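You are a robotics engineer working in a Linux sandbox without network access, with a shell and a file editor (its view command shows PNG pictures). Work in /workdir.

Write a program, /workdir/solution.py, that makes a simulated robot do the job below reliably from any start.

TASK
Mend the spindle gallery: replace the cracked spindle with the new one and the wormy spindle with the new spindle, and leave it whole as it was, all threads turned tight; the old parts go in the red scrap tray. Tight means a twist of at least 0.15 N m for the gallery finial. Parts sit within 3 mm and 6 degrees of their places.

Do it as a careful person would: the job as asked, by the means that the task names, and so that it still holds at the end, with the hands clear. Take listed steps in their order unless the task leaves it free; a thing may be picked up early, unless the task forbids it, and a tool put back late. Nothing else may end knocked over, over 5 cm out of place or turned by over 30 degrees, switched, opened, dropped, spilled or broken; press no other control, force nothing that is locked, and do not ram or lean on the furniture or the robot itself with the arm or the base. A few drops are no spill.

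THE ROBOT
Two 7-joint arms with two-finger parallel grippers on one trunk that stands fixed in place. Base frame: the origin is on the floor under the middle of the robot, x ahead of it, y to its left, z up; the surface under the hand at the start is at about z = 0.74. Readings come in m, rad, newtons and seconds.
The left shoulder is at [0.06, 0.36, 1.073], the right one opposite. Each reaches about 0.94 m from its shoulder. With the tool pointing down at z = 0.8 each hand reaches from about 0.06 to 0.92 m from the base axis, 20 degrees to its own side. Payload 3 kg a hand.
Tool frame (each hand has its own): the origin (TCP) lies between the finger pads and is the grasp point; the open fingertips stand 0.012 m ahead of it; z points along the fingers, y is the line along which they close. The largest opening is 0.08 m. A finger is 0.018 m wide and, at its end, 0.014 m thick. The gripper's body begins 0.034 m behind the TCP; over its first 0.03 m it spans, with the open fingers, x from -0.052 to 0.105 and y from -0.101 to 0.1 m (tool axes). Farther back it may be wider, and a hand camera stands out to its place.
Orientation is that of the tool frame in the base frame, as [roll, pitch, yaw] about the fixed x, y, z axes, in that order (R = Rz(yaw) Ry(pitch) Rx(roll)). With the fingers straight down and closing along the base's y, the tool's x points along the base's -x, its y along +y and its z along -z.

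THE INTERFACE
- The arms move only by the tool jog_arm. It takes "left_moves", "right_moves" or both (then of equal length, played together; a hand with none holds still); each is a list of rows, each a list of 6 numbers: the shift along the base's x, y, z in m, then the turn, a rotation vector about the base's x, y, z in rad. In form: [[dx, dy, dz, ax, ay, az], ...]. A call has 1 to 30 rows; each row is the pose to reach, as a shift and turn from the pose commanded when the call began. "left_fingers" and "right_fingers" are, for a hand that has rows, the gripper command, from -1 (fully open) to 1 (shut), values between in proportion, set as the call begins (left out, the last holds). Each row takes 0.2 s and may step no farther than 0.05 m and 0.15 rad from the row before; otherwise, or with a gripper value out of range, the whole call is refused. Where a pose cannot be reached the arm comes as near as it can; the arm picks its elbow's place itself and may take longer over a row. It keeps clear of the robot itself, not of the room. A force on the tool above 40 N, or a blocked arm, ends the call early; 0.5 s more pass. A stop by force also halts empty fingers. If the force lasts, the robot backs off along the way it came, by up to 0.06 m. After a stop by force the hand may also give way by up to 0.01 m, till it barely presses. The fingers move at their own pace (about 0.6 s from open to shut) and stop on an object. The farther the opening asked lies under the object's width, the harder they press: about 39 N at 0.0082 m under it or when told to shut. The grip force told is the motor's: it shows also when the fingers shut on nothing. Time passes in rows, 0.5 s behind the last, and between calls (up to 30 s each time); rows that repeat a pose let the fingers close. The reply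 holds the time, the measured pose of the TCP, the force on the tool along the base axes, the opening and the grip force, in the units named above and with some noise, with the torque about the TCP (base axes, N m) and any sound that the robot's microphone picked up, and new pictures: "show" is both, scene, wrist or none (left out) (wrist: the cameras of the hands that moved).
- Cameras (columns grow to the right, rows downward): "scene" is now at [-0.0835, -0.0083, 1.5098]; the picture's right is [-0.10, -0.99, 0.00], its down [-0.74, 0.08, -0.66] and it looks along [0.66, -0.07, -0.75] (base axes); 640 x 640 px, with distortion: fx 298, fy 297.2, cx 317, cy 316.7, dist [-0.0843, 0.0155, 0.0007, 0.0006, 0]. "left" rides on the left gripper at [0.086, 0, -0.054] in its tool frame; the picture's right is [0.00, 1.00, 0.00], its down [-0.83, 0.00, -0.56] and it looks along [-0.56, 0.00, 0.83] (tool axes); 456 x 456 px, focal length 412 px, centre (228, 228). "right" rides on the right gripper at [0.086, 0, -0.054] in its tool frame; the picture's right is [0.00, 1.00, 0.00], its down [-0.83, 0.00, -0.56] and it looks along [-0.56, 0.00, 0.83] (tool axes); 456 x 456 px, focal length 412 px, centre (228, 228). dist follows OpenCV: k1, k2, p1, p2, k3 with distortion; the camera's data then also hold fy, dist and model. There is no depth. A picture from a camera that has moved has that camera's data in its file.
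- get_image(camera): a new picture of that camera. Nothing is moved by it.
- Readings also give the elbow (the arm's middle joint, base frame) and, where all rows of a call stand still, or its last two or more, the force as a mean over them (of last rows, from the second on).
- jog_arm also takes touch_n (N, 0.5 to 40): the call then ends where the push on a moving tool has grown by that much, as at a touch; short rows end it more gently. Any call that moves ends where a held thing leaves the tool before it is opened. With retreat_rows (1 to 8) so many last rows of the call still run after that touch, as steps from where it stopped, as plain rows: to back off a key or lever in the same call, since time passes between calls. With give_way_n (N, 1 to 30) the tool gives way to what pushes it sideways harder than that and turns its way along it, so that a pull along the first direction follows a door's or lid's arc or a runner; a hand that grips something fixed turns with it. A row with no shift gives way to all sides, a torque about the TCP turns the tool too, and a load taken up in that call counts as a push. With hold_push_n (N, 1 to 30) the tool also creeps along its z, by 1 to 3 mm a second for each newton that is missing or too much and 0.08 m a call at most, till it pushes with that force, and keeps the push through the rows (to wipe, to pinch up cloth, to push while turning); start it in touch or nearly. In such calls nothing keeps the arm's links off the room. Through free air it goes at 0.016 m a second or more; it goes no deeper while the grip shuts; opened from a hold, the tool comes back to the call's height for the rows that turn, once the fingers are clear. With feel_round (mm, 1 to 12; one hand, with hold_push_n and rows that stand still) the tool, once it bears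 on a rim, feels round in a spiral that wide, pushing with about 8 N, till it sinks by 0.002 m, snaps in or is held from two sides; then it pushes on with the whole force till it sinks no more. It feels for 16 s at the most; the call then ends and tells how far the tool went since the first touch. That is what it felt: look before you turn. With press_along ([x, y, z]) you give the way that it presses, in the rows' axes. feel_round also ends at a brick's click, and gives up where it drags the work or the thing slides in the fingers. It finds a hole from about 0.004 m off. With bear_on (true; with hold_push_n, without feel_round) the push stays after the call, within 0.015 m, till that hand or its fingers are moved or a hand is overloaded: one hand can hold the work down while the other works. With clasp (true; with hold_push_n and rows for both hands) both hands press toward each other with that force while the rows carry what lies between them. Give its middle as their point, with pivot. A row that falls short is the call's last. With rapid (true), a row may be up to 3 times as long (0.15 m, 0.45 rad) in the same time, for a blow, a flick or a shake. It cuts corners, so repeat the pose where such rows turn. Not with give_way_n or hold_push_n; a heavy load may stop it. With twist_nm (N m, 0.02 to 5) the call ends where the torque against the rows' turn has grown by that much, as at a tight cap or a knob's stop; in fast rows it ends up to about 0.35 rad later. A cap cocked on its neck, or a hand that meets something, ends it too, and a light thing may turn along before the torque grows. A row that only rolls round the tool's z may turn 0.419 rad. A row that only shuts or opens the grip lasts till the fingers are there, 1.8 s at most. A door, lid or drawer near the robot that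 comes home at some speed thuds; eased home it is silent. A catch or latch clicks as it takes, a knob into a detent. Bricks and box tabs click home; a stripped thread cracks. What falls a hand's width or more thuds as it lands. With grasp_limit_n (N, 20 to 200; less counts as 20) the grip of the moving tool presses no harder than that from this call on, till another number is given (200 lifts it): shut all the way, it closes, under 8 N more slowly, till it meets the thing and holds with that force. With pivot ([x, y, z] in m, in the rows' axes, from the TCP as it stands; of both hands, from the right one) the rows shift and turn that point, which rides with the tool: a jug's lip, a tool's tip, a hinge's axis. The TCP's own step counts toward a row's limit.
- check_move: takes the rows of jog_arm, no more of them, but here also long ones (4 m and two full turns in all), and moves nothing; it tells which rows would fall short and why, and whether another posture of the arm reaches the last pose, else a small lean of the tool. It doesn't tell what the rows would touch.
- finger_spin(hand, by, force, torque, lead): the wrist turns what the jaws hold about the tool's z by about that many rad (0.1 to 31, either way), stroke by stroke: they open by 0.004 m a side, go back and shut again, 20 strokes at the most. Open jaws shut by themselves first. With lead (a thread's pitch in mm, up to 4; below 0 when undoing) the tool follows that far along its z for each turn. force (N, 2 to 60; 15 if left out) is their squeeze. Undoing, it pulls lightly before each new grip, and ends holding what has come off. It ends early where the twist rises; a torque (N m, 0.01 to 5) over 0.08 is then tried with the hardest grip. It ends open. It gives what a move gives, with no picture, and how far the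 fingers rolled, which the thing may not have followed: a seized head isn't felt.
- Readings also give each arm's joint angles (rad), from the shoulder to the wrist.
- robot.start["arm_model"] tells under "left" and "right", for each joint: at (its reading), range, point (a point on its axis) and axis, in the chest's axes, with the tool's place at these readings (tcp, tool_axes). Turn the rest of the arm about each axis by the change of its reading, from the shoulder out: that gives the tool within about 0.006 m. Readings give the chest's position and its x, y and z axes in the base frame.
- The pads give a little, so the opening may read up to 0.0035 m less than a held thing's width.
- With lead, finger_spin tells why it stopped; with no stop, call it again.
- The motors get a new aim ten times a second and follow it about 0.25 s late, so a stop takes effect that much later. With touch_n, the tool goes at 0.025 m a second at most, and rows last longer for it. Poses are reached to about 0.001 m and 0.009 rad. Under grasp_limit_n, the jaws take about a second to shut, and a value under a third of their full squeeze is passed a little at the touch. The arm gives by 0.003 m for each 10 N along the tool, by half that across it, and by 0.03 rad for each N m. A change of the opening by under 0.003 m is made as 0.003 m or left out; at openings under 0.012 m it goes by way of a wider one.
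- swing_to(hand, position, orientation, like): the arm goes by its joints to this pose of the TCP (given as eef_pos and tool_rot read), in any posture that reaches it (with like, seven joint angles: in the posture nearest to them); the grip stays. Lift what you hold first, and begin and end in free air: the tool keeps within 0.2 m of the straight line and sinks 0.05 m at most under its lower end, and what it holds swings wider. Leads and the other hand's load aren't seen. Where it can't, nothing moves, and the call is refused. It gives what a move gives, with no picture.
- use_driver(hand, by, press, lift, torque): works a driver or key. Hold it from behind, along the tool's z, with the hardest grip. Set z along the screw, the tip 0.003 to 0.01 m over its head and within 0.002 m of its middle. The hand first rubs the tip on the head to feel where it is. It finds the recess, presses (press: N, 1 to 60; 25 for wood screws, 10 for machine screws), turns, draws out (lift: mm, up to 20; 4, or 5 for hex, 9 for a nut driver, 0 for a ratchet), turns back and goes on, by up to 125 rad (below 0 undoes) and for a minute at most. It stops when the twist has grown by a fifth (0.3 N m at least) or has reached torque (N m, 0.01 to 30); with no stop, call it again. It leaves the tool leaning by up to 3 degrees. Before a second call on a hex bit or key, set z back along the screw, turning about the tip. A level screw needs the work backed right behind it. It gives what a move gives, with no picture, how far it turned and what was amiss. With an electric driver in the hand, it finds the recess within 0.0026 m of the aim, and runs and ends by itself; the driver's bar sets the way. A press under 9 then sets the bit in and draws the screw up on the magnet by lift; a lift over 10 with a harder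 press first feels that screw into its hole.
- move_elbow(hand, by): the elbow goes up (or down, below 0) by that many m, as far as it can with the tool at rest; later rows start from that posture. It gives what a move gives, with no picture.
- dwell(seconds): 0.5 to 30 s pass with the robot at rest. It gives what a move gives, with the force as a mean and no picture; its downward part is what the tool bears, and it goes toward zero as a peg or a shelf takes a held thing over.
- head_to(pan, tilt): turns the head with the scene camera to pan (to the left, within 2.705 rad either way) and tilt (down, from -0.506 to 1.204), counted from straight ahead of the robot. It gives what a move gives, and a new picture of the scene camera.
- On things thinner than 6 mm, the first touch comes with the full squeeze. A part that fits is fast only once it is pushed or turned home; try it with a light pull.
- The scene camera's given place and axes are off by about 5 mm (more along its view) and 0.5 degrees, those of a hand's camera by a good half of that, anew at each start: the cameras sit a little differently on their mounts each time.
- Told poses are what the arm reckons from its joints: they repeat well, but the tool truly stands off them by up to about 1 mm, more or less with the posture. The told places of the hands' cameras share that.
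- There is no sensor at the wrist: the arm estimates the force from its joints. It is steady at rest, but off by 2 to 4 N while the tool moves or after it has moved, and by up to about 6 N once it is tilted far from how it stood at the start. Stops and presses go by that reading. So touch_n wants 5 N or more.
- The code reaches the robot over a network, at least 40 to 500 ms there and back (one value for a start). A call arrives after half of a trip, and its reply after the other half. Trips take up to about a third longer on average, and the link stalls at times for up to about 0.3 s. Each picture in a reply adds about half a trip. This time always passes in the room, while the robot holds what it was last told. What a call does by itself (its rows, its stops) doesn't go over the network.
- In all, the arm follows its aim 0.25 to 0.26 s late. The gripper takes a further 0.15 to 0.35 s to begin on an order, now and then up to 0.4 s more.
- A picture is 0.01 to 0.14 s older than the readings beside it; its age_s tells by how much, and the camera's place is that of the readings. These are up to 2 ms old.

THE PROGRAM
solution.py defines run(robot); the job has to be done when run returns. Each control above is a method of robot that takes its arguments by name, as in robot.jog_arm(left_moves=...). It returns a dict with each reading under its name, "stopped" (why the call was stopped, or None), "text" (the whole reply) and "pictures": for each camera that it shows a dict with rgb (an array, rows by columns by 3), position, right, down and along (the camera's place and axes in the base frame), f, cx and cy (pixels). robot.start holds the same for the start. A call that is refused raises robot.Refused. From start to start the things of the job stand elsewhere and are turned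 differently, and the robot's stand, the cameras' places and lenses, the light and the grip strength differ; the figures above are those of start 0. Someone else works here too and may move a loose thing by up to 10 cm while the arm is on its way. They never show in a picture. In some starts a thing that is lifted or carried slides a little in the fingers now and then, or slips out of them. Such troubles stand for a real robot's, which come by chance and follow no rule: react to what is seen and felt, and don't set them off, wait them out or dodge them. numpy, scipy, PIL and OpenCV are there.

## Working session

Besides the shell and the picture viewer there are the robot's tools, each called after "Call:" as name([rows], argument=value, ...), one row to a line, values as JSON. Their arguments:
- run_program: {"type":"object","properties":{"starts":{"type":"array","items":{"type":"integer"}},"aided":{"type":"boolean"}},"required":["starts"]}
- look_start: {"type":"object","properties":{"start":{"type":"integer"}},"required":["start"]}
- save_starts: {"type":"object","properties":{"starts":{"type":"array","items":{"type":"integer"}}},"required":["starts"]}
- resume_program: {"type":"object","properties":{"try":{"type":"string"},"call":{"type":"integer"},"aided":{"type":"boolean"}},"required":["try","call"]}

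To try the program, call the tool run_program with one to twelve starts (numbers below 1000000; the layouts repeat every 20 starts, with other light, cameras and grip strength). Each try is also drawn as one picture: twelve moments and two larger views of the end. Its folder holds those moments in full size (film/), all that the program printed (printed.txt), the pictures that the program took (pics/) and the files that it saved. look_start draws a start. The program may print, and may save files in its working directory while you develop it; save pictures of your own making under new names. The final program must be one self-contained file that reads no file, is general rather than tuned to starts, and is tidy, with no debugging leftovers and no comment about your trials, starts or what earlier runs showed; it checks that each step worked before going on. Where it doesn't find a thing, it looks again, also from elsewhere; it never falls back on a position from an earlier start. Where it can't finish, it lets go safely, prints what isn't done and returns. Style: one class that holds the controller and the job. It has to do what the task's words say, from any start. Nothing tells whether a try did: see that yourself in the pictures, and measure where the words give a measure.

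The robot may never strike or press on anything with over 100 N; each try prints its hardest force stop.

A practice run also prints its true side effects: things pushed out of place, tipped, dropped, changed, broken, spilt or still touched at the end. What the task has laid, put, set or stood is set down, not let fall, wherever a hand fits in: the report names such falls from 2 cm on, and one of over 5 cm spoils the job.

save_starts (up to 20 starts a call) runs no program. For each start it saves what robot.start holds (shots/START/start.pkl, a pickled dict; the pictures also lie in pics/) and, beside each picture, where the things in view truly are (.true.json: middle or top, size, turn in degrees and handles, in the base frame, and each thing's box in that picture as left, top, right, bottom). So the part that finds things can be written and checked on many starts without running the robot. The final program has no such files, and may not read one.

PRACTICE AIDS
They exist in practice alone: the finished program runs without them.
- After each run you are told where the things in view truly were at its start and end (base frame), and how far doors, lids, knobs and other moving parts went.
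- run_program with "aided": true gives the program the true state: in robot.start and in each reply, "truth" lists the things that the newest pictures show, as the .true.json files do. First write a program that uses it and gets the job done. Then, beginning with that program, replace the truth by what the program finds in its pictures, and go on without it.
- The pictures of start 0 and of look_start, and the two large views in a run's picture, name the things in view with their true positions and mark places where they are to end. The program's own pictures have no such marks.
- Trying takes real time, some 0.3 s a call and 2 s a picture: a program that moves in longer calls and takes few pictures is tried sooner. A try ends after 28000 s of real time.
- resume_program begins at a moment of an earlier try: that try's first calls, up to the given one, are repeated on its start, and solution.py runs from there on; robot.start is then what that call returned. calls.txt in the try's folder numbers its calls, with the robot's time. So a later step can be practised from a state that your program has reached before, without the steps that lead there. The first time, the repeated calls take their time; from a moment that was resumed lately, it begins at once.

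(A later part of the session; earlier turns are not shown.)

```bash
cd /workdir && sed -n 1,520p src/b_job.py
```

```text
# ---------------------------------------------------------------- the robot

SIDE = {'left': 1, 'right': -1}
TABLE_HEIGHT = 0.74
FINGERTIP = 12
STUD_LENGTH = 6
HALF_TURN = np.arange(-6, 6) * np.pi / 12
FULL_TURN = np.arange(-12, 12) * np.pi / 12

# The hand behind its fingers, in the tool's axes: body, connector, camera, its bracket, grip handle, wrist.
HAND = [box((42, 204), (-112, -34)), box((26, 34), (-83, -44), (-40, 0)), box((39, 30), (-85, -47), (93.5, 0)),
        box((55, 16), (-100, -70), (52.5, 0)), box((110, 180), (-152, -112)), box((90, 90), (-270, -152))]
CAMERA = pose([0.086, 0, -0.054], np.array([Y, [-0.8276, 0, -0.5613], [-0.5613, 0, 0.8276]]).T)


def fingers(opening):
    half = opening / MM / 2
    return [part for k in (-1, 1) for part in (box((19, 15), (-12, 12.5), (0, k * (half + 7))),
                                               box((23, 25), (-34, -10), (0, k * (half + 13))))]


def skin(boxes, gap=8 * MM):
    """Points all over the faces of the boxes."""
    points = []
    for s in boxes:
        lines = [np.linspace(a, b, int((b - a) / gap) + 2) for a, b in zip(s.low, s.high)]
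        grid = np.array(list(itertools.product(*lines)))
        points.append(grid[((grid == s.low) | (grid == s.high)).any(1)])
    return np.vstack(points)


HAND_SKIN = skin(HAND)


def tool_pose(p=(0, 0, 0), yaw=0.0, lean=0.0):
    """Fingers down. At yaw 0 the camera is on the robot's side; lean tips the fingers away from the camera."""
    return pose(p, turn(UP * yaw) @ turn(-Y * lean) @ np.diag([-1.0, 1.0, -1.0]))


def tool_yaw(T):
    return float(np.arctan2(-T[0, 1], T[1, 1]))


def viewpoint(target, distance, yaw=0.0, lean=0.0):
    """The tool pose at which the hand's camera looks at the target from that distance."""
    T = tool_pose(yaw=yaw, lean=lean)
    return pose(target - place(T @ CAMERA, UP * distance)) @ T


def untwisted(grip):
    """A tool pose that is given in a part's axes, turned round the part's z until it has no yaw."""
    return pose(R=turn(-UP * tool_yaw(grip))) @ grip


def grip_lean(grip):
    """The lean of a tool pose that is given in a part's axes."""
    return float(np.arctan2(-grip[2, 0], -grip[2, 2]))


def wrap(angle):
    return (angle + np.pi) % (2 * np.pi) - np.pi


def upright(T):
    return pose(T[:3, 3], turn(UP * heading(T)))


def at(x=0.0, y=0.0, z=0.0):
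    """A shift given in mm, as a pose."""
    return pose(np.array([x, y, z]) * MM)


def make_part(name, what, widths, holds, leans, slack=6):
    """A thing to be moved, with the ways to hold it.

    The jaws close across its shaft's z, to one of the widths, at one of the holds along it. To be put in its
    place it has to be held by the first width, within slack of the first hold, and with a lean between the
    leans. home tells that it is still, or again, in its seat; T is its pose while it is known to lie loose.
    """
    return NS(name=name, what=what, widths=np.array(widths) * MM, holds=np.array(holds) * MM, leans=leans,
              slack=slack * MM, shaft=np.eye(4), home=True, T=None, last_seen=None)


def make_spindle(name, scrap=False):
    return make_part(name, SPINDLE, (19, 21), (83, 37, 4), None if scrap else (0.15, 1.05))


class GalleryMender:
    """The controller of both arms, and the job."""

    RESTING_POSTURE = [0.6, -0.75, -0.6, 2.55, -0.45, 1.27, 0.3]
    FINIAL_GRIP = tool_pose([0, 0, 14 * MM])
    TIGHT_TWIST = 0.25
    NUDGES = ((0, 0), (0, 0), (1.3, 0), (-1.3, 0), (0, 1.3), (0, -1.3), (2.5, 0), (-2.5, 0))

    def __init__(self, robot):
        self.robot = robot
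        self.now = robot.start
        self.shoulder = {hand: np.add(self.now['chest position'], self.now['arm_model'][hand]['point'][0])
                         for hand in SIDE}
        self.mount = {camera: np.zeros(6) for camera in (*SIDE, 'scene')}
        self.load = dict.fromkeys(SIDE)
        self.holder = self.fitter = None
        self.base = self.stand = self.tray = self.stud = None
        self.table, self.table_views = TABLE_HEIGHT, []
        self.filled, self.stocked = list(SLOTS), list(STAND_HOLES)
        self.finial = make_part('finial', FINIAL, (26,), (5,), (-0.02, 0.02))
        self.rail = make_part('top rail', RAIL, (34, 14), (0, 25, -25, 50, -50, 75, -75), (1.2, 1.95), slack=90)
        self.old = [make_spindle(name, scrap=True) for name in ('cracked spindle', 'wormy spindle')]
        self.undone = [f'the {part.name} is not {goal}' for part in self.old for goal in ('in the tray', 'replaced')]

    # ------------------------------------------------------------ controller

    def call(self, control, **arguments):
        """Runs one control and returns why it stopped, if it did."""
        self.now = getattr(self.robot, control)(**arguments)
        return self.now['stopped']

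    def fell_short(self):
        return 'out of reach' in self.now['text']

    def tool(self, hand):
        return pose(self.now[hand + '_eef_pos'], Rotation.from_euler('xyz', self.now[hand + '_tool_rot']).as_matrix())

    def opening(self, hand):
        return self.now[hand + '_opening']

    def held(self, hand):
        """The pose of the part in the hand."""
        return self.tool(hand) @ inverse(self.load[hand].grip)

    def bearing(self, hand, T):
        way = T[:3, 3] - self.shoulder[hand]
        return np.arctan2(way[1], way[0])

    def roll(self, hand, T):
        """About how far the last joint is from the middle of its range at tool pose T, as a turn to the left."""
        return wrap(tool_yaw(T) - self.bearing(hand, T) + SIDE[hand] * np.pi / 4)

    def in_reach(self, hand, T):
        way = place(T, -0.21 * UP) - self.shoulder[hand]
        along = way @ T[:3, 2]
        stretch = np.hypot(along, np.linalg.norm(way - along * T[:3, 2]) - 0.088)
        return 0.2 < stretch < 0.705 and abs(self.roll(hand, T)) < 2.75

    def path(self, hand, start, goal, step, turn_step):
        """Poses straight to the goal; the tool rolls the way round that the wrist allows."""
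        axis = np.cross(start[:3, 2], goal[:3, 2])
        swing = unit(axis) * np.arctan2(np.linalg.norm(axis), start[:3, 2] @ goal[:3, 2])
        twist = heading(inverse(pose(R=turn(swing)) @ start) @ goal)
        allowed = self.roll(hand, start) + self.bearing(hand, start) - self.roll(hand, goal) - self.bearing(hand, goal)
        twist = allowed + wrap(twist - allowed)
        count = int(max(apart(start, goal) / step, np.hypot(twist, np.linalg.norm(swing)) / turn_step)) + 1
        return [pose((1 - k) * start[:3, 3] + k * goal[:3, 3], turn(swing * k) @ start[:3, :3] @ turn(UP * twist * k))
                for k in np.arange(1, count + 1) / count]

    def rows(self, hand, poses):
        tool = self.tool(hand)
        return {hand + '_moves': [[*map(float, T[:3, 3] - tool[:3, 3]),
                                   *map(float, Rotation.from_matrix(T[:3, :3] @ tool[:3, :3].T).as_rotvec())]
                                  for T in poses]}

    def route(self, hand, start, goal):
        """The corners of a way to the goal: over the gallery, or with a load no higher than need be."""
        part = self.load[hand]
        top = self.table + (0.172 if self.finial.home else 0.152) + (part.hang if part else 0.03)
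        for height in [*np.arange(min(start[2, 3], goal[2, 3]) if part else top, top, 0.02), top]:
            ends = [raised(end, height - end[2, 3]) if end[2, 3] < height - 0.005 else end for end in (start, goal)]
            if height == top or all(self.clearance(T, part.width, part) > 0.008
                                    for T in self.path(hand, *ends, 0.015, 0.1)):
                return [end for end in ends if end is not start and end is not goal] + [goal]

    def can_visit(self, hand, *goals):
        """Whether the arm gets to the goals, one after the other, from its present posture."""
        poses = [self.tool(hand)]
        for goal in goals:
            for corner in self.route(hand, poses[-1], goal):
                poses += self.path(hand, poses[-1], corner, 1.0, 0.7)
        return 'every row is in reach' in self.robot.check_move(**self.rows(hand, poses[1:31]))['text']

    def jog(self, hand, goal, step=0.04, turn_step=0.125, **options):
        """Moves the tool straight to the goal, and returns why it stopped, if it did."""
        while True:
            poses = self.path(hand, self.tool(hand), goal, step, turn_step)
            stopped = self.call('jog_arm', **self.rows(hand, poses[:22]), **options)
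            if self.check_loads(hand):
                continue
            if stopped or len(poses) <= 22 or apart(self.tool(hand), poses[21]) > 0.005 or self.fell_short():
                return stopped

    def move(self, hand, goal, step=0.04, **options):
        """A move that has to arrive."""
        stopped = self.jog(hand, goal, step, **options)
        if stopped or apart(self.tool(hand), goal) > 0.008:
            raise RuntimeError(f'the {hand} hand did not get through ({stopped or "out of reach"})')

    def settle(self, hand, goal, point=(0, 0, 0)):
        """Moves until the point, given in the tool's axes, is as near to its goal as the arm can bring it."""
        self.move(hand, goal, 0.02)
        for _ in range(4):
            tool = self.tool(hand)
            miss = place(goal, point) - place(tool, point)
            askew = Rotation.from_matrix(goal[:3, :3] @ tool[:3, :3].T).magnitude()
            if np.linalg.norm(miss[:2]) < 0.3 * MM and abs(miss[2]) < 0.7 * MM and askew < 0.006:
                break
            if np.linalg.norm(self.now[hand + '_ft_force']) > 14:
                raise RuntimeError(f'the {hand} hand bears on something')
            self.move(hand, goal if askew >= 0.006 else pose(miss) @ tool)

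    def travel(self, hand, goal, strict=True):
        """Goes to the goal round the known things; unless strict, as near to it as the arm reaches."""
        step = 0.025 if self.load[hand] else 0.04
        for corner in self.route(hand, self.tool(hand), goal):
            if strict:
                self.move(hand, corner, step)
            elif self.jog(hand, corner, step):
                raise RuntimeError(f'the {hand} hand met something ({self.now["stopped"]})')

    def park(self, hand):
        """Brings the hand back beside the work, and its arm into a posture far from the ends of its joints."""
        spot = [0.42, 0.41 * SIDE[hand], 1.1]
        self.travel(hand, tool_pose(spot), strict=False)
        if self.tool(hand)[2, 3] < 1.0:
            self.jog(hand, raised(self.tool(hand), spot[2] - self.tool(hand)[2, 3]))
        if np.abs(np.subtract(self.now[hand + '_joint angles'], self.RESTING_POSTURE)).max() > 0.3:
            self.call('swing_to', hand=hand, position=spot, orientation=[np.pi, 0.0, np.pi], like=self.RESTING_POSTURE)

    def set_jaws(self, hand, opening, **options):
        self.call('jog_arm', **{hand + '_moves': [[0.0] * 6], hand + '_fingers': float(1 - opening / 0.04)}, **options)

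    def grasp(self, hand, part, grip):
        """Shuts the jaws on the part; grip is the tool's pose in the part's axes."""
        self.set_jaws(hand, 0.0, grasp_limit_n=200)
        width = min(part.widths, key=lambda width: abs(width - MM - self.opening(hand)))
        if abs(width - MM - self.opening(hand)) > 4 * MM:
            self.set_jaws(hand, min(0.08, max(part.widths[0], self.opening(hand)) + 0.014))
            raise RuntimeError(f'the jaws did not get a proper hold of the {part.name}')
        part.grip = nudge(grip, [0, inverse(grip)[1, 3], 0, 0, 0, 0])
        part.width, part.home, part.T, self.load[hand] = width, False, None, part
        part.hang = max(0.03, self.tool(hand)[2, 3] - place(self.held(hand), skin(part.what.solids))[:, 2].min())

    def release(self, hand):
        part = self.load[hand]
        part.last_seen, self.load[hand] = self.held(hand), None
        self.set_jaws(hand, part.width + 0.013)

    def check_loads(self, busy):
        """Notes parts that have slipped out of the jaws. Tells whether the last call was cut short by that."""
        cut_short = 'left the tool' in (self.now['stopped'] or '')
        if cut_short:
            self.call('dwell', seconds=1.0)
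        for hand, part in self.load.items():
            if part and (self.opening(hand) < 4 * MM or self.now[hand + '_gripper_force'] < 3):
                part.last_seen, self.load[hand] = self.held(hand), None
                if hand == busy:
                    raise RuntimeError(f'the {part.name} slipped out of the {hand} hand')
                print(f'The {part.name} slipped out of the {hand} hand; it will be picked up again.')
        return cut_short

    # ------------------------------------------------------------ seeing

    def look(self, camera):
        picture = self.robot.get_image(camera=camera)['pictures'][camera]
        covers = [(fingers(self.opening(hand)) + ([] if hand == camera else HAND), self.tool(hand)) for hand in SIDE]
        return make_view(picture, self.mount[camera], covers)

    def look_from(self, hand, T):
        """A view from tool pose T or near it. An arm that winds itself up on the way starts afresh."""
        self.travel(hand, T, strict=False)
        if self.fell_short() and 'at its end' in self.now['text'] and not self.load[hand]:
            self.park(hand)
            self.travel(hand, T, strict=False)
        return self.look(hand)

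    def look_at_gallery(self, hand, point, distance, yaw=0.0, lean=0.0):
        return self.look_from(hand, self.base @ viewpoint(np.array(point) * MM, distance, yaw, lean))

    def gallery(self):
        return gallery(self.filled, self.rail.home, self.finial.home)

    def obstacles(self, tint=None):
        """The known things as (solids, pose); with a tint, only the fixed ones of that colour."""
        whole = self.gallery()
        teal = whole.solids[:whole.tinted]
        known = [('teal', teal, self.base), ('wood', whole.solids[len(teal):], self.base),
                 ('wood', stand(self.stocked).solids, self.stand), ('red', TRAY_WALLS, self.tray)]
        known += [(None, part.what.solids, part.T) for part in (self.finial, self.rail, *self.old)]
        return [(solids, T) for colour, solids, T in known if T is not None and tint in (None, colour)]

    def clearance(self, T, opening, load=None):
        """How near the hand, and its load if given, come to the known things; the fingers may come a bit nearer."""
        body, tips, things = place(T, HAND_SKIN), place(T, skin(fingers(opening), 5 * MM)), self.obstacles()
        if load:
            body = np.vstack([body, place(T @ inverse(load.grip), skin(load.what.solids))])
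        return min(gaps(body, things).min(), gaps(tips, things).min() + 2.5 * MM, body[:, 2].min() - self.table)

    def has_room(self, hand, T, opening, margin=3 * MM):
        """Whether the hand can come down to tool pose T."""
        return (self.in_reach(hand, T) and place(T, skin(fingers(opening), 1.0))[:, 2].min() > self.table + 0.5 * MM
                and all(self.clearance(raised(T, height), opening) > margin for height in (0, 0.02, 0.05, 0.09)))

    def past_load(self, hand, view):
        """The view, with what the hand holds blocking the sight."""
        return covered(view, [(self.load[hand].what.solids, self.held(hand))] if self.load[hand] else [])

    def measure_base(self, views):
        """Measures the gallery anew, since it has some play in its cleats."""
        found = max((fit(views, self.gallery(), self.base @ at(x, y), [2 * MM, 2 * MM, MM, 0.002, 0.002, 0.006])
                     for x, y in ((0, 0), (2, 0), (-2, 0), (0, 2), (0, -2))), key=lambda f: f.support)
        if found.support < 0.45:
            raise RuntimeError('the gallery is not to be seen where it stood')
        self.base = upright(found.T)
        return found.T

    def measure_load(self, hand, view):
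        """Measures how the part sits in the jaws, since it may have slid or turned. Tells whether it was seen."""
        part, tool = self.load[hand], self.tool(hand)

        def best_fit(guesses):
            return max((fit([view], part.what, T, [3 * MM, 0.7 * MM, 3 * MM, 0.005, 0.04, 0.005], axes=tool)
                        for T in guesses), key=lambda f: f.support * f.contrast)

        poses = [nudge(tool, [0, 0, 0, 0, angle, 0]) @ inverse(part.grip) for angle in np.linspace(-0.4, 0.4, 21)]
        shifts = lattice(0.018, 1.5 * MM, tool[:3, [0, 2]].T)
        found = best_fit([self.held(hand), *search([view], part.what, poses, shifts, 1.5 * MM, count=3)])
        found = best_fit(pose(tool[:3, 0] * x * MM) @ found.T for x in range(-8, 9, 2))
        if found.support * found.contrast < 0.2:
            self.check_loads(hand)
            return False
        part.grip = inverse(found.T) @ tool
        return True

    def look_past_load(self, hand):
        """Measures the load, and returns the view past it. A load that cannot be made out is set down."""
        part, view = self.load[hand], self.look(hand)
        if not self.measure_load(hand, view):
            self.lay_aside(hand)
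            raise RuntimeError(f'the {part.name} was not to be seen in the {hand} hand')
        return self.past_load(hand, view)

    def spots_round(self, T, step):
        """Spots on the table under T and round it, the nearest first, but none far behind the gallery."""
        spots = T[:3, 3] * [1, 1, 0] + self.table * UP + sorted(lattice(step, step), key=np.linalg.norm)
        return [spots[0], *spots[1:][place(inverse(self.base), spots[1:])[:, 0] < 0.08]]

    def seek(self, hand, name, what, guess, angles):
        """Finds a thing that stands on the table near the guess, looking round more widely if need be."""
        for spot in self.spots_round(guess, 0.16):
            view = self.past_load(hand, self.look_from(hand, viewpoint(spot + 0.03 * UP, 0.36, lean=-0.15)))
            found = locate(view, what, pose(spot), 0.14, angles, avoid=[(BOARD, self.base)])
            if found.support > 0.4 and found.contrast > 0.28 and found.support + found.contrast > 1.0:
                return found.T
        raise RuntimeError(f'the {name} is not to be found')

    def in_tray(self, part):
        if part.T is None:
            return False
        ends = place(inverse(self.tray) @ part.T, np.outer([-5, 92], UP * MM))
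        return (np.abs(ends[:, :2]) < TRAY.solids[0].high[:2]).all() and ends[:, 2].mean() < TRAY.solids[0].high[2]

    def seek_tray(self, hand):
        scrap = [part for part in self.old if self.in_tray(part)]
        before, self.tray = self.tray, self.seek(hand, 'scrap tray', TRAY, self.tray, HALF_TURN)
        for part in scrap:
            part.T = pose(self.tray[:3, 3] - before[:3, 3]) @ part.T

    def seek_stand(self, hand):
        self.stand = self.seek(hand, 'stand of the new spindles', stand(self.stocked), self.stand, FULL_TURN)

    def look_round(self, hand, spot):
        """Views of a spot on the table from several sides."""
        self.park(hand)
        self.set_jaws(hand, 0.08)
        self.table_views = [
            covered(self.look_from(hand, viewpoint(spot + 0.03 * UP, 0.4, yaw * SIDE[hand], lean)), self.obstacles())
            for yaw, lean in ((0.0, 0.1), (1.3, 0.0), (0.0, -0.45), (-1.5, 0.0))]
        return self.table_views

    def find(self, hand, part):
        """Finds a part that lies loose, whichever way, near where it was last seen."""
        part.T, what = None, part.what
        others = [other.T for other in self.old if other.T is not None and other.what is what]
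        room = (lattice(0.26, 5 * MM)[:, None] + np.arange(5, 165, 5)[:, None] * MM * UP).reshape(-1, 3)
        for spot in self.spots_round(part.last_seen, 0.2):
            views = self.look_round(hand, spot)
            for found in find_fallen(views, what, strays(views, what.tint, spot + room, self.obstacles(what.tint))):
                if (found.support > 0.58 and found.contrast > 0.25
                        and all(apart(found.T @ at(z=44), T @ at(z=44)) > 0.008 for T in others)):
                    stands = what is FINIAL and tilt(found.T) < 0.12
                    part.T = part.last_seen = pose(found.T[:3, 3]) if stands else found.T
                    return
        raise RuntimeError(f'the {part.name} is not to be found')

    # ------------------------------------------------------------ loose parts

    def misfit(self, part, grip):
        """How far a grip is from one with which the part can be put in its place."""
        grip = untwisted(inverse(part.shaft) @ grip)
        lean = grip_lean(grip)
        if not part.leans:
            return max(0.0, 0.55 - abs(lean))
        crossing = grip[2, 3] + grip[0, 3] / np.tan(lean) if abs(lean) > 0.15 else part.holds[0]
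        return (max(0.0, part.leans[0] - lean, lean - part.leans[1])
                + 20 * max(0.0, abs(crossing - part.holds[0]) - part.slack))

    def plan_grip(self, hand, part, T):
        """The handiest grip on a part at pose T for which there is room. Jaws that close askew turn it straight."""
        shaft, options = T @ part.shaft, []
        if part is self.rail and shaft[:3, 2] @ self.base[:3, 1] * SIDE[hand] > 0:
            shaft = nudge(shaft, [0, 0, 0, np.pi, 0, 0])
        axis = shaft[:3, 2]
        for yaw, lean, hold, back in itertools.product(FULL_TURN + np.arctan2(axis[1], axis[0]), np.arange(-5, 6) * 0.15,
                                                       part.holds, (0, 3, 6, 9, 12)):
            goal = tool_pose(place(shaft, hold * UP), yaw, lean) @ at(z=-back)
            x, y, z = axis @ goal[:3, :3]
            skew = np.arcsin(min(abs(y), 1.0))
            if skew < (1.1 if part.what is SPINDLE else 0.2) and back * np.hypot(x, y) < (7 if part is self.finial else 10):
                grip = part.shaft @ tool_pose(hold * UP, 0, np.arctan2(-x, -z)) @ at(z=-back)
                cost = (self.misfit(part, grip) + 4 * skew + 0.4 * abs(lean) + 0.02 * back + 0.05 * abs(self.roll(hand, goal))
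                        + (10 * abs(hold) if part is self.rail else 0))
                opening = min(0.08, (part.widths.max() + 0.018 * np.sin(skew)) / np.cos(skew) + 0.011)
                options.append(NS(cost=cost, goal=goal, grip=grip, opening=opening))
        options.sort(key=lambda option: option.cost)
        for margin in (7 * MM, 3 * MM):
            for option in options:
                if margin > 3 * MM and option.cost > options[0].cost + 0.5:
                    break
                if self.has_room(hand, option.goal, option.opening, margin) and self.can_visit(hand, option.goal):
                    return option
        return None

    def plan_drag(self, hand, part, T):
        """The tool pose from which the shut fingers drag a part at pose T into the open, and their shift."""
        itself, tips, drags = [(part.what.solids, T)], skin(fingers(0.0), 5 * MM), []
        for hold, angle, length in itertools.product(part.holds[:3], FULL_TURN[::2], (0.06, 0.04, 0.025)):
            point, way = place(T @ part.shaft, hold * UP), turn(UP * angle) @ X
            ends = point + np.outer([0, length], way)
            low, high = (gaps(ends + height * UP, self.obstacles()) for height in (0.0, 0.12))
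            gain = np.diff(np.minimum(high, 0.13) + 0.5 * np.minimum(low, 0.03))[0]
            if gain > 0.004 and low[1] > 0.006:
                drags += [(gain, point - (part.widths[0] / 2 + back) * way + lift * UP, length * way)
                          for lift in (-6 * MM, 4.5 * MM) for back in (13 * MM, 19 * MM)]
        for _, point, shift in sorted(drags, key=lambda drag: -drag[0]):
            for lean, yaw in itertools.product((0.0, 0.15, 0.3, 0.45, -0.3, -0.6), FULL_TURN):
                start = tool_pose(point, yaw, lean) @ at(z=-FINGERTIP)
                start = raised(start, point[2] - place(start, tips)[:, 2].min())
                if (gaps(place(start, tips), itself).min() > MM and self.has_room(hand, start, 0.0)
                        and all(self.has_room(hand, pose(k * shift) @ start, 0.0) for k in (1.0, 0.5))
                        and self.can_visit(hand, start)):
                    return start, shift
        raise RuntimeError(f'there is no getting at the {part.name} where it lies')

    def drag_clear(self, hand, part, T):
        start, shift = self.plan_drag(hand, part, T)
        self.set_jaws(hand, 0.0)
        self.travel(hand, raised(start, 0.04))
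        self.jog(hand, start, 0.01, touch_n=6)
        self.jog(hand, pose(shift + MM * UP) @ self.tool(hand), 0.004, touch_n=8)
        self.move(hand, raised(self.tool(hand), 0.05))

    def pick_up(self, hand, part):
        """Grips and lifts a part that has been found."""
        T, part.T = part.T, None
        self.park(hand)
        plan = self.plan_grip(hand, part, T)
        if not plan:
            self.drag_clear(hand, part, T)
            raise RuntimeError(f'the {part.name} had to be dragged into the open')
        self.set_jaws(hand, plan.opening)
        view = covered(self.look_from(hand, raised(plan.goal, 0.05)), self.obstacles())
        found = fit([view], part.what, T, np.repeat([2 * MM, 0.02], 3), 10)
        if found.support < 0.35 or found.contrast < 0.15:
            raise RuntimeError(f'the {part.name} is no longer where it was seen')
        goal = pose((place(found.T @ inverse(T), plan.goal[:3, 3]) - plan.goal[:3, 3]) * [1, 1, 0]) @ plan.goal
        self.jog(hand, goal, 0.01, touch_n=7)
        short = self.tool(hand)[2, 3] - goal[2, 3]
        if short > 5 * MM:
            raise RuntimeError(f'the {hand} hand does not get down to the {part.name}')
        self.settle(hand, raised(goal, short + MM if self.now['stopped'] else 0))
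        self.grasp(hand, part, plan.grip @ inverse(goal) @ self.tool(hand))
        self.move(hand, raised(self.tool(hand), 0.03), 0.005, touch_n=20)

    def hold(self, hand, part):
        """Sees to it that the hand holds the part so that it can be put in its place, changing the grip if need be."""
        for _ in range(4):
            if not self.load[hand]:
                if part.T is None:
                    self.find(hand, part)
                self.pick_up(hand, part)
            if self.misfit(part, part.grip) < 0.05 and abs(part.width - part.widths[0]) < 3 * MM:
                return
            self.lay_aside(hand)
        raise RuntimeError(f'the {part.name} cannot be brought into a proper grip')

    def is_bare(self, points):
        """Whether the last views of the table show nothing but its even top under these points."""
        points, seen = points * [1, 1, 0] + self.table * UP, False
        for view in self.table_views:
            pixels = project(view, points[in_sight(view, points)])
            if len(pixels) > 0.8 * len(points):
                shade, seen = sample(view.rgb, pixels).sum(1), True
                if sample(view.tints['plain'], pixels).mean() < 0.9 or shade.std() > 0.2 * shade.mean():
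                    return False
        return seen

    def free_place(self, hand):
        """A tool pose that sets the finial upright, or a spindle level, on bare table where it can be gripped well."""
        part = self.load[hand]
        lean, stands = grip_lean(part.grip), part is self.finial
        lean = np.clip(lean if stands else lean - np.sign(lean) * np.pi / 2, -0.75, 0.42)
        middle = place(self.base, [-0.12, 0, TABLE_Z * MM])
        spots = middle + lattice(0.26, 0.02)
        spots = spots[(gaps(spots, self.obstacles()) > 0.025) & (np.abs((spots - middle) @ self.base[:3, 0]) < 0.11)]
        merit = np.minimum(gaps(spots, self.obstacles()), 0.045) - 0.1 * np.linalg.norm(spots - middle, axis=1)
        for spot in spots[np.argsort(-merit)][:250]:
            poses = [tool_pose(spot, yaw, lean) for yaw in FULL_TURN[::2]]
            for T in sorted(poses, key=lambda T: abs(self.roll(hand, T))):
                body = place(T @ inverse(part.grip), skin(part.what.solids))
```

```bash
cd /workdir && sed -n 520,1048p src/b_job.py
```

```text
                body = place(T @ inverse(part.grip), skin(part.what.solids))
                tips = place(T, skin(fingers(part.width + 0.013), 1.0))
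                T = raised(T, self.table + MM - np.vstack([body, tips])[:, 2].min())
                rest = T @ inverse(part.grip)
                if stands:
                    again = pose(spot, turn(UP * tool_yaw(T))) @ self.FINIAL_GRIP
                else:
                    again = pose(rest[:3, 3] * [1, 1, 0] + (self.table + 0.01) * UP,
                                 lying(unit(rest[:3, 2] * [1, 1, 0]))) @ tool_pose([0, 0, 83 * MM], 0, 0.97) @ at(z=-9)
                low = np.vstack([place(P, HAND_SKIN) for P in (T, again)])
                ground = (body[::12, None] + lattice(0.012, 0.012)).reshape(-1, 3)
                if (gaps(body, self.obstacles()).min() > 0.015 and all(self.has_room(hand, P, 0.04, 0.01) for P in (T, again))
                        and self.is_bare(np.vstack([ground, low[low[:, 2] < self.table + 0.042][::4]]))
                        and self.can_visit(hand, T)):
                    return T
        raise RuntimeError(f'there is no free place for the {part.name}')

    def beside_gallery(self, height):
        """Where the rail waits."""
        return self.base @ at(0, 550 * SIDE[self.holder], height)

    def lay_aside(self, hand):
        """Sets the load down on the table. A rail that is held on edge is then tipped over on to its face."""
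        part = self.load[hand]
        goal = self.beside_gallery(TABLE_Z + 7) @ part.grip if part is self.rail else self.free_place(hand)
        self.travel(hand, raised(goal, 0.04))
        if not self.jog(hand, raised(goal, -0.012), 0.01, touch_n=6):
            raise RuntimeError(f'the {part.name} did not meet the table')
        self.release(hand)
        if part is self.rail and part.width < part.widths[0]:
            self.set_jaws(hand, 0.08)
            self.move(hand, pose(self.tool(hand)[:3, 3] * [1, 1, 0] + (self.table + 0.036) * UP, goal[:3, :3]))
            self.jog(hand, self.tool(hand) @ at(y=55), 0.005, touch_n=10)
        self.move(hand, raised(self.tool(hand), 0.05), 0.015)

    # ------------------------------------------------------------ getting to know the place

    def survey(self):
        """Finds the gallery, the stand and the tray with the head camera, and shares out the work."""
        for hand in SIDE:
            self.park(hand)
        for pan, tilt_down in ((0.0, 0.8), (0.4, 0.9), (-0.4, 0.9), (0.0, 0.6)):
            self.call('head_to', pan=pan, tilt=tilt_down)
            view = self.look('scene')
            ahead = pose([0.65, pan, TABLE_HEIGHT]) @ at(z=-TABLE_Z)
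            found = locate(view, gallery(), ahead, 0.45, np.linspace(-1.4, 1.4, 17))
            if found.support > 0.5 and found.contrast > 0.35:
                break
        else:
            raise RuntimeError('the gallery is not to be found')
        self.base = found.T
        around = pose(place(self.base, UP * TABLE_Z * MM))
        self.stand = locate(view, stand(), around, 0.4, HALF_TURN, avoid=[(BOARD, self.base)]).T
        self.tray = locate(view, TRAY, around, 0.45, HALF_TURN, avoid=[(BOARD, self.base)]).T
        hands = sorted(SIDE, key=lambda hand: SIDE[hand] * (self.stand[1, 3] - self.base[1, 3]))
        if not self.in_reach(hands[0], self.base @ at(z=FINIAL_Z + 60) @ self.FINIAL_GRIP):
            hands.reverse()
        self.holder, self.fitter = hands
        self.rail.shaft = pose(R=np.array([-UP, X * SIDE[self.holder], -Y * SIDE[self.holder]]).T)

    def feel_height(self, hand):
        """How high the gallery stands, from a touch on its rail with the fingertips."""
        self.set_jaws(hand, 0.012)
        spot = self.base @ tool_pose(np.array([0, 77 * SIDE[hand], FINIAL_Z + FINGERTIP]) * MM)
        self.travel(hand, raised(spot, 0.012))
        if not self.jog(hand, raised(spot, -0.009), 0.001, touch_n=6):
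            raise RuntimeError(f'the {hand} hand does not feel the rail')
        height = self.tool(hand)[2, 3] - (FINIAL_Z + FINGERTIP) * MM
        self.move(hand, raised(self.tool(hand), 0.04))
        self.set_jaws(hand, 0.08)
        return height

    def calibrate(self, hand, poses):
        """Finds how the hand's camera sits on its mount, from views of the gallery at these tool poses."""
        for yaw in (0.0, 0.3, -0.3):
            overview = self.look_at_gallery(hand, (0, 0, 80), 0.42, yaw, 0.2)
            found = locate(overview, self.gallery(), self.base, 0.06, (-0.08, 0, 0.08))
            if found.support > 0.35 and found.contrast > 0.25:
                break
        else:
            raise RuntimeError(f'the {hand} hand does not see the gallery')
        self.base = found.T
        views = [overview] + [self.look_from(hand, self.base @ T) for T in poses]
        rough = fit([tinted(view, 'teal') for view in views], self.gallery(), self.base,
                    [8 * MM, 8 * MM, 3 * MM, 0.002, 0.002, 0.02], 30, mount=self.mount[hand])
        self.base = upright(rough.T)
        self.base[2, 3] = self.feel_height(hand)
        found = max((fit(views, self.gallery(), self.base, [3 * MM, 3 * MM, 0.05 * MM, 0.002, 0.002, 0.01], reach,
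                         mount=rough.mount) for reach in (8, 14)), key=lambda f: f.support)
        if found.support < 0.6:
            raise RuntimeError(f'the views of the {hand} hand do not agree')
        self.mount[hand], self.base = found.mount, upright(found.T)
        self.table = self.base[2, 3] + TABLE_Z * MM
        for view in views:
            view.eye = nudge(view.told, found.mount)
        return views

    def rate_spindles(self, hand, yaw=0.0):
        """For each slot, the blemishes of its spindle and whether that stands in its place."""
        rating = {}
        for y in (-77, 77):
            view = self.look_at_gallery(hand, (0, y, 68), 0.25, yaw, 0.5)
            base = self.measure_base([view])
            view = covered(view, self.obstacles('teal'))
            for slot in (slot for slot in SLOTS if slot * y > 0):
                seat = base @ at(0, slot, SLOT_Z)
                found = fit([view], SPINDLE, seat, [MM, MM, 2 * MM, 0.03, 0.03, 0])
                rating[slot] = blemishes(view, seat)
                rating[slot].seated = found.support > 0.4 and apart(found.T, seat) < 4 * MM
        return rating

    def examine(self):
        """Readies the hand that changes the spindles, and finds the slots of the cracked and the wormy one."""
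        hand = self.fitter
        self.calibrate(hand, [viewpoint(np.array(point) * MM, distance, yaw * SIDE[hand], lean)
                              for point, distance, yaw, lean in (((0, 0, 110), 0.22, 1.0, -0.2),
                                                                 ((0, 0, 110), 0.22, -1.0, 0.0),
                                                                 ((0, 50, 90), 0.2, 0.0, 0.6),
                                                                 ((0, -50, 90), 0.2, 0.0, 0.6))])
        worst = {slot: NS(share=0.0, length=0.0) for slot in SLOTS}
        for yaw in (0.0, 0.5, -0.5):
            for slot, seen in self.rate_spindles(hand, yaw).items():
                worst[slot] = max(worst[slot], seen, key=lambda b: b.share)
            order = sorted(SLOTS, key=lambda slot: -worst[slot].share)
            if worst[order[1]].share > 0.015 + 2 * worst[order[2]].share:
                break
        else:
            raise RuntimeError('the damaged spindles cannot be told from the sound ones')
        self.seek_stand(hand)
        self.park(hand)
        return sorted(order[:2], key=lambda slot: -worst[slot].length)

    def round_poses(self, hand, T):
        """Tool poses over T, a quarter turn apart, across the range of the wrist."""
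        middle = self.bearing(hand, T) - SIDE[hand] * np.pi / 4
        return [tool_pose(T[:3, 3], middle + SIDE[hand] * k * np.pi / 2) for k in (1.5, 0.5, -0.5, -1.5)]

    def measure_finial(self):
        """Readies the hand that takes the gallery apart, and looks at the finial and at the table for it."""
        hand = self.holder
        over = self.round_poses(hand, self.base @ at(z=FINIAL_Z + 75))
        views = self.calibrate(hand, [viewpoint(UP * 0.09, 0.24, lean=0.5)] + [inverse(self.base) @ T for T in over])
        self.stud = fit(views[2:], FINIAL, self.base @ at(z=FINIAL_Z), [2 * MM, 2 * MM, 0.3 * MM, 0, 0, 0]).T
        self.seek_tray(hand)
        self.look_round(hand, place(self.base, np.array([-130, 0, TABLE_Z]) * MM))

    # ------------------------------------------------------------ the finial

    def track_finial(self):
        """Looks for a finial that has got away; it may be on its stud after all."""
        finial = self.finial
        if not finial.home and not self.load[self.holder] and finial.T is None:
            self.find(self.holder, finial)
            off = finial.T[:3, 3] - self.stud[:3, 3]
            if np.hypot(*off[:2]) < 8 * MM and off[2] > -0.01 and tilt(finial.T) < 0.25:
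                finial.home, finial.T = True, None

    def hover_over_finial(self):
        hand = self.holder
        self.park(hand)
        self.set_jaws(hand, 0.04)
        self.travel(hand, self.round_poses(hand, raised(self.stud, 0.05))[2])

    def centre_on_finial(self):
        """Brings the open jaws round the finial on its stud, and returns how high it stands over the rail."""
        hand, view = self.holder, self.look(self.holder)
        found = max((fit([view], FINIAL, raised(self.stud, z * MM), [0.5 * MM, 0.5 * MM, 2 * MM, 0.01, 0.01, 0])
                     for z in (0, 2, 4, 6)), key=lambda f: f.support * f.contrast)
        if found.support < 0.35 or found.contrast < 0.3:
            self.finial.home, self.finial.last_seen = False, self.stud
            self.set_jaws(hand, 0.04)
            raise RuntimeError('the finial is not to be seen on its stud')
        height = found.T[2, 3] - self.stud[2, 3]
        goal = tool_pose(self.stud[:3, 3] + UP * np.clip(height + 12.5 * MM, 14 * MM, 19 * MM), tool_yaw(self.tool(hand)))
        if apart(goal, self.tool(hand)) > 0.01:
            self.move(hand, goal, 0.01, touch_n=10)
        self.settle(hand, goal)
        return height

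    def unscrew_finial(self):
        self.hover_over_finial()
        before = -np.inf
        for _ in range(10):
            height = self.centre_on_finial()
            if height > 4.5 * MM and height - before < 1.2 * MM and self.draw_finial_off():
                return
            before = height
            stopped = self.call('finger_spin', hand=self.holder, by=-31, force=30, torque=0.6, lead=-1.0)
            if 'come off' in (stopped or '') and self.draw_finial_off():
                return
        raise RuntimeError('the finial does not come off')

    def lift_finial(self):
        """Lifts the held finial a little and tells whether the gallery stayed behind; if not, lets it down again."""
        hand, start = self.holder, self.tool(self.holder)
        caught = self.jog(hand, raised(start, 0.006), 0.002, touch_n=20)
        view = self.past_load(hand, self.look(hand))
        stayed, rose = (fit([view], self.gallery(), raised(self.base, z), [MM, MM, 0.3 * MM, 0.002, 0.002, 0.004])
                        for z in (0, 0.005))
        if not caught and stayed.support > max(rose.support + 0.1, 0.55):
            self.move(hand, raised(start, 0.02), 0.005, touch_n=10)
            return True
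        self.jog(hand, start, 0.002, touch_n=8)
        return False

    def draw_finial_off(self):
        self.grasp(self.holder, self.finial, self.FINIAL_GRIP)
        if self.lift_finial():
            return True
        self.release(self.holder)
        self.finial.home = True
        return False

    def remove_finial(self):
        self.track_finial()
        if self.finial.home:
            self.unscrew_finial()
        self.hold(self.holder, self.finial)
        self.lay_aside(self.holder)
        self.finial.T = upright(self.finial.last_seen)

    def measure_stud(self):
        """Measures from all round where the finial has to sit, and sees that the rail lies in its place."""
        hand = self.holder
        self.set_jaws(hand, 0.05)
        views = [self.look_from(hand, T) for T in self.round_poses(hand, self.base @ at(z=FINIAL_Z + 50))]
        base = self.measure_base(views)
        rail = fit(views, RAIL, base @ at(z=RAIL_Z), [MM, MM, 3 * MM, 0.02, 0.02, 0.005], 10)
        if rail.support < 0.4 or apart(rail.T, base @ at(z=RAIL_Z)) > 2.5 * MM:
            self.rail.home = False
            raise RuntimeError('the rail does not lie in its place')
        found = fit(views, thing('gold', [STUD], screens=rail_shapes(RAIL_Z)[0]), base, [MM, MM, 0.2 * MM, 0, 0, 0], 4)
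        self.stud = upright(found.T @ at(z=FINIAL_Z))

    def start_finial(self):
        """Sets the finial on top of its stud. The touch tells how far it has slid down, the picture the rest."""
        hand, finial = self.holder, self.finial
        top = raised(self.stud, STUD_LENGTH * MM)
        for _ in range(4):
            self.hold(hand, finial)
            self.travel(hand, raised(top, 0.025) @ finial.grip)
            self.settle(hand, raised(top, 0.008) @ finial.grip)
            touched = self.jog(hand, raised(self.tool(hand), -0.014), 0.0015, touch_n=5)
            view, tool = self.look(hand), self.tool(hand)
            resting = raised(self.held(hand), top[2, 3] - self.held(hand)[2, 3])
            rough = fit([tinted(view, 'gold')], FINIAL, resting, [4 * MM, 0.3 * MM, 0.1 * MM, 0, 0.05, 0], 24, tool)
            found = fit([view], FINIAL, rough.T, [2 * MM, 0.3 * MM, 0.1 * MM, 0, 0.03, 0], 4, tool)
            seen = touched and found.contrast > 0.3
            if seen:
                finial.grip = inverse(found.T) @ tool
            if (seen and apart(found.T, top) < 2.5 * MM and tilt(found.T) < 0.08) or not self.lift_finial():
                self.load[hand], finial.home = None, True
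                return
        raise RuntimeError('the finial does not come to sit on its stud')

    def turn_finial_hard(self, hand):
        """A short stroke with a firm grip, whose slipping limits the twist. Tells whether the finial resisted it."""
        middle = self.bearing(hand, self.tool(hand)) - SIDE[hand] * np.pi / 4
        centre, yaw = self.tool(hand)[:3, 3], middle + np.clip(self.roll(hand, self.tool(hand)), -1.0, 1.5)
        for lead in (0.4, 0.2):
            self.move(hand, tool_pose(centre, yaw + lead))
        self.set_jaws(hand, 0.0, grasp_limit_n=32)
        resisted = self.jog(hand, tool_pose(centre, yaw - 0.2), twist_nm=self.TIGHT_TWIST, turn_step=0.03)
        self.jog(hand, tool_pose(centre, tool_yaw(self.tool(hand)) - 0.45))
        self.set_jaws(hand, 0.04)
        return bool(resisted)

    def refit_finial(self):
        hand, was_down = self.holder, False
        self.track_finial()
        if self.finial.home:
            self.hover_over_finial()
            self.centre_on_finial()
        else:
            self.seek_tray(hand)
            self.start_finial()
        for _ in range(9):
            stopped = self.call('finger_spin', hand=hand, by=31, force=15, torque=0.3, lead=1.0)
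            down = self.centre_on_finial() < 2.2 * MM
            if down and (stopped or was_down) and self.turn_finial_hard(hand):
                self.move(hand, raised(self.tool(hand), 0.05))
                return
            was_down = down
        raise RuntimeError('the finial does not turn tight')

    # ------------------------------------------------------------ the rail

    def remove_rail(self):
        hand, rail = self.holder, self.rail
        if rail.home:
            grip = rail.shaft @ tool_pose(lean=np.pi / 2) @ at(z=-3)
            self.park(hand)
            self.set_jaws(hand, 0.05)
            view = self.look_from(hand, self.base @ at(z=RAIL_Z + 45) @ grip)
            found = fit([view], RAIL, self.base @ at(z=RAIL_Z), [1.5 * MM, 1.5 * MM, 0.5 * MM, 0, 0, 0.005])
            if found.support < 0.45:
                raise RuntimeError('the rail is not to be seen on the gallery')
            self.move(hand, found.T @ grip, 0.01, touch_n=10)
            self.settle(hand, found.T @ grip)
            self.grasp(hand, rail, grip)
            self.move(hand, raised(self.tool(hand), 0.03), 0.005, touch_n=15)
        self.hold(hand, rail)
        self.travel(hand, self.beside_gallery(RAIL_Z) @ rail.grip, strict=False)
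        self.jog(hand, self.beside_gallery(TABLE_Z + 45) @ rail.grip, 0.01, touch_n=8)

    def lower_rail(self):
        hand, rail = self.holder, self.rail
        self.hold(hand, rail)
        for x, y in self.NUDGES:
            views = []
            for back in (45, 0):
                self.travel(hand, self.base @ at(-back, 0, RAIL_Z + 48) @ rail.grip, strict=False)
                views.append(self.look_past_load(hand))
            seat = self.measure_base(views) @ at(x, y, RAIL_Z)
            self.settle(hand, raised(seat, 0.024) @ rail.grip)
            self.jog(hand, raised(self.tool(hand), -0.028), 0.003, touch_n=8)
            if self.held(hand)[2, 3] - seat[2, 3] < 4 * MM:
                self.release(hand)
                rail.home = True
                self.move(hand, raised(self.tool(hand), 0.05))
                return
            self.move(hand, raised(seat, 0.04) @ rail.grip, 0.01)
        raise RuntimeError('the rail does not go down over its pins')

    def refit_rail(self):
        if not self.rail.home:
            self.lower_rail()
        self.measure_stud()

    # ------------------------------------------------------------ the spindles

    def stance(self, stops, grips):
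        """The first of the grips on an upright spindle, turned round it if need be, that serves at all the stops."""
        for yaw, grip in itertools.product((0.0, -0.3, 0.3, -0.6, 0.6), grips):
            poses = [T @ pose(R=turn(UP * yaw)) @ grip for T in stops]
            if (all(gaps(place(T, HAND_SKIN), self.obstacles()).min() > 2 * MM for T in poses)
                    and self.can_visit(self.fitter, *poses)):
                return pose(R=turn(UP * yaw)) @ grip
        raise RuntimeError('the hand has no room at the spindle, or does not reach it')

    def draw_spindle(self, part, T, stop, leans):
        """Grips the spindle that stands at pose T by its upper collar, ready to take it to the stop."""
        hand = self.fitter
        self.park(hand)
        grip = self.stance([T, stop], [tool_pose(part.holds[0] * UP, 0, lean) for lean in leans])
        self.set_jaws(hand, 0.034)
        view = self.look_from(hand, raised(T @ grip @ at(z=-35), 0.015))
        found = locate(view, SPINDLE, T, 0.006, spread=(2 * MM, 2 * MM, 0.5 * MM, 0.01, 0.01, 0))
        if found.support < 0.4:
            raise RuntimeError(f'the {part.name} is not to be seen in its place')
        goal = pose(place(found.T, grip[:3, 3]), T[:3, :3] @ grip[:3, :3])
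        self.move(hand, goal, 0.01, touch_n=10)
        self.settle(hand, goal)
        self.grasp(hand, part, grip)

    def porch(self, slot):
        """Where a spindle is carried in front of its slot, clear of the gallery."""
        return self.base @ at(-100, 0.7 * slot, SLOT_Z + 26)

    def tray_pose(self, hand):
        """The tool pose that lays the held spindle in the tray, nearly level and with its foot on the floor."""
        grip, options = self.load[hand].grip, []
        axis = np.linspace(-11, 102, 8)[:, None] * UP * MM
        tip = min(abs(grip_lean(grip)) + 0.55, np.pi / 2)
        level = at(x=-43) @ pose(R=turn(Y * tip) @ turn(-UP * np.arctan2(grip[1, 2], grip[0, 2])))
        others = [(SPINDLE.solids, part.T) for part in self.old if part.T is not None]
        for yaw, x, y in itertools.product(FULL_TURN, (-26, -13, 0, 13, 26), (-40, -20, 0, 20, 40)):
            rest = at(x, y, TRAY_FLOOR + 9.5) @ pose(R=turn(UP * yaw)) @ level
            margin = (TRAY.solids[0].high - 3 * MM - np.abs(place(rest, axis)))[:, :2].min()
            T = self.tray @ rest @ grip
            if margin > 0.015 and self.in_reach(hand, T) and self.in_reach(hand, raised(T, 0.17)):
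                room = gaps(place(self.tray @ rest, axis) * [1, 1, 0] + (self.table + 0.014) * UP, others).min()
                rolled = abs(self.roll(hand, T) - self.roll(hand, self.tool(hand)))
                options.append((min(margin, 0.025) + 2 * min(room, 0.016) - 0.004 * rolled, T))
        options = [(merit + 5 * min(self.clearance(raised(T, 0.004), 0.032), 0.008), T)
                   for merit, T in sorted(options, key=lambda o: -o[0])[:120]]
        for _, T in sorted(options, key=lambda o: -o[0]):
            if self.can_visit(hand, T):
                return T
        raise RuntimeError('the tray is out of reach')

    def lay_in_tray(self):
        hand = self.fitter
        self.measure_load(hand, self.look(hand))
        goal = self.tray_pose(hand)
        self.travel(hand, raised(goal, 0.05))
        self.jog(hand, goal, 0.01, touch_n=6)
        view = self.past_load(hand, self.look(hand))
        floor = place(self.held(hand), np.outer([-11, 20, 50, 80], UP * MM))[:, None] + lattice(0.012, 0.004)
        floor = floor.reshape(-1, 3) * [1, 1, 0] + UP * (self.table + TRAY_FLOOR * MM)
        pixels = project(view, floor[in_sight(view, floor)])
        if apart(self.tool(hand), goal) > 0.022 or sample(view.tints['plain'], pixels).sum() > 0.1 * len(pixels):
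            raise RuntimeError('the tray is no longer where it was seen')
        self.release(hand)
        self.move(hand, raised(self.tool(hand), 0.05), 0.015)

    def scrap_spindle(self, part, slot):
        hand = self.fitter
        self.seek_tray(hand)
        if part.home:
            self.draw_spindle(part, self.base @ at(0, slot, SLOT_Z), self.porch(slot), (0.7, 0.6))
            self.filled.remove(slot)
            self.move(hand, raised(self.tool(hand), 0.02), 0.005, touch_n=30)
            self.travel(hand, self.porch(slot) @ part.grip)
        for _ in range(3):
            if self.load[hand]:
                self.lay_in_tray()
            self.find(hand, part)
            if self.in_tray(part):
                return
            self.pick_up(hand, part)
        raise RuntimeError(f'the {part.name} does not stay in the tray')

    def insert_spindle(self, slot):
        hand, over = self.fitter, self.base @ at(0, slot, SLOT_Z + 26)
        part = self.load[hand]
        part.grip = self.stance([self.porch(slot), over, self.base @ at(0, slot, SLOT_Z)], [untwisted(part.grip)])
        for T in (self.porch(slot), over):
            self.travel(hand, T @ part.grip)
        for x, y in self.NUDGES:
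            for height in (18, 14):
                hole = place(self.measure_base([self.look_past_load(hand)]), np.array([x, slot + y, SLOT_Z]) * MM)
                seat = pose(hole, turn(UP * (tool_yaw(self.tool(hand)) - tool_yaw(part.grip))))
                self.settle(hand, raised(seat, height * MM) @ part.grip, place(inverse(part.grip), -11 * MM * UP))
            self.jog(hand, raised(self.tool(hand), -0.017), 0.002, touch_n=5)
            if self.held(hand)[2, 3] - hole[2] < 4 * MM:
                self.release(hand)
                self.filled.append(slot)
                self.move(hand, raised(self.tool(hand) @ at(z=-35), 0.015), 0.015)
                return
            self.move(hand, raised(self.tool(hand), 0.008))
        raise RuntimeError(f'the {part.name} does not go into its hole')

    def fit_spindle(self, part, slot):
        hand = self.fitter
        if part.home:
            self.park(hand)
            self.seek_stand(hand)
            hole = min(self.stocked, key=lambda y: apart(self.stand @ at(0, y), self.porch(slot)))
            T = pose(place(self.stand, np.array([0, hole, STAND_Z]) * MM), self.base[:3, :3])
            self.draw_spindle(part, T, self.base @ at(0, slot, SLOT_Z), (0.4, 0.55, 0.25))
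            self.stocked.remove(hole)
            self.move(hand, raised(self.tool(hand), 0.02), 0.005, touch_n=30)
        if slot not in self.filled:
            self.hold(hand, part)
            self.insert_spindle(slot)

    def check_spindles(self):
        """Sees that a spindle stands in each slot, and puts back any that does not."""
        hand = self.fitter
        self.set_jaws(hand, 0.08)
        for slot, seen in self.rate_spindles(hand).items():
            if not seen.seated and not self.rate_spindles(hand, 0.4)[slot].seated:
                part = make_spindle('spindle')
                part.home, part.last_seen = False, self.base @ at(0, slot, SLOT_Z)
                self.filled = [other for other in self.filled if other != slot]
                self.persist(hand, self.fit_spindle, part, slot)
        self.park(hand)

    # ------------------------------------------------------------ the job

    def persist(self, hand, step, *arguments):
        """Does a step; after a setback, gets the hand clear and takes the step up again."""
        for attempt in range(6):
            try:
                if attempt and hand:
                    self.jog(hand, raised(self.tool(hand), 0.03), 0.01, touch_n=20)
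                return step(*arguments)
            except (RuntimeError, self.robot.Refused) as setback:
                print(f'Setback: {setback}.')
        raise RuntimeError('too many setbacks in one step')

    def replace_spindle(self, old, slot):
        try:
            self.persist(self.fitter, self.scrap_spindle, old, slot)
            self.undone.remove(f'the {old.name} is not in the tray')
        except RuntimeError:
            if old.home or self.load[self.fitter]:
                raise
        self.persist(self.fitter, self.fit_spindle, make_spindle('new spindle'), slot)
        self.undone.remove(f'the {old.name} is not replaced')

    def inspect(self):
        """A last look at the mended gallery."""
        self.set_jaws(self.holder, 0.08)
        for slot, seen in self.rate_spindles(self.holder).items():
            if not seen.seated or seen.share > 0.02:
                self.undone.append(f'the spindle {slot} mm from the middle does not look sound')
        self.park(self.holder)

    def mend(self):
        self.persist(None, self.survey)
        slots = self.persist(self.fitter, self.examine)
        self.persist(self.holder, self.measure_finial)
        self.undone.append('the finial is not tight')
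        self.persist(self.holder, self.remove_finial)
        self.undone.append('the top rail is not back on')
        self.persist(self.holder, self.remove_rail)
        for old, slot in zip(self.old, slots):
            self.replace_spindle(old, slot)
        self.persist(self.fitter, self.check_spindles)
        self.persist(self.holder, self.refit_rail)
        self.undone.remove('the top rail is not back on')
        self.persist(self.holder, self.refit_finial)
        self.undone.remove('the finial is not tight')
        self.persist(self.holder, self.inspect)

    def let_go(self):
        """Sets down what the hands hold, and gets them clear."""
        for hand in SIDE:
            try:
                if self.load[hand]:
                    self.lay_aside(hand)
                self.set_jaws(hand, 0.04)
                self.park(hand)
            except (RuntimeError, self.robot.Refused) as trouble:
                print(f'The {hand} hand stays where it is: {trouble}.')

    def run(self):
        try:
            self.mend()
        except RuntimeError as trouble:
            print(f'Giving up: {trouble}.')
            self.let_go()
        print('Not done: ' + '; '.join(self.undone) + '.' if self.undone else 'The gallery is mended.')


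def run(robot):
    GalleryMender(robot).run()
```

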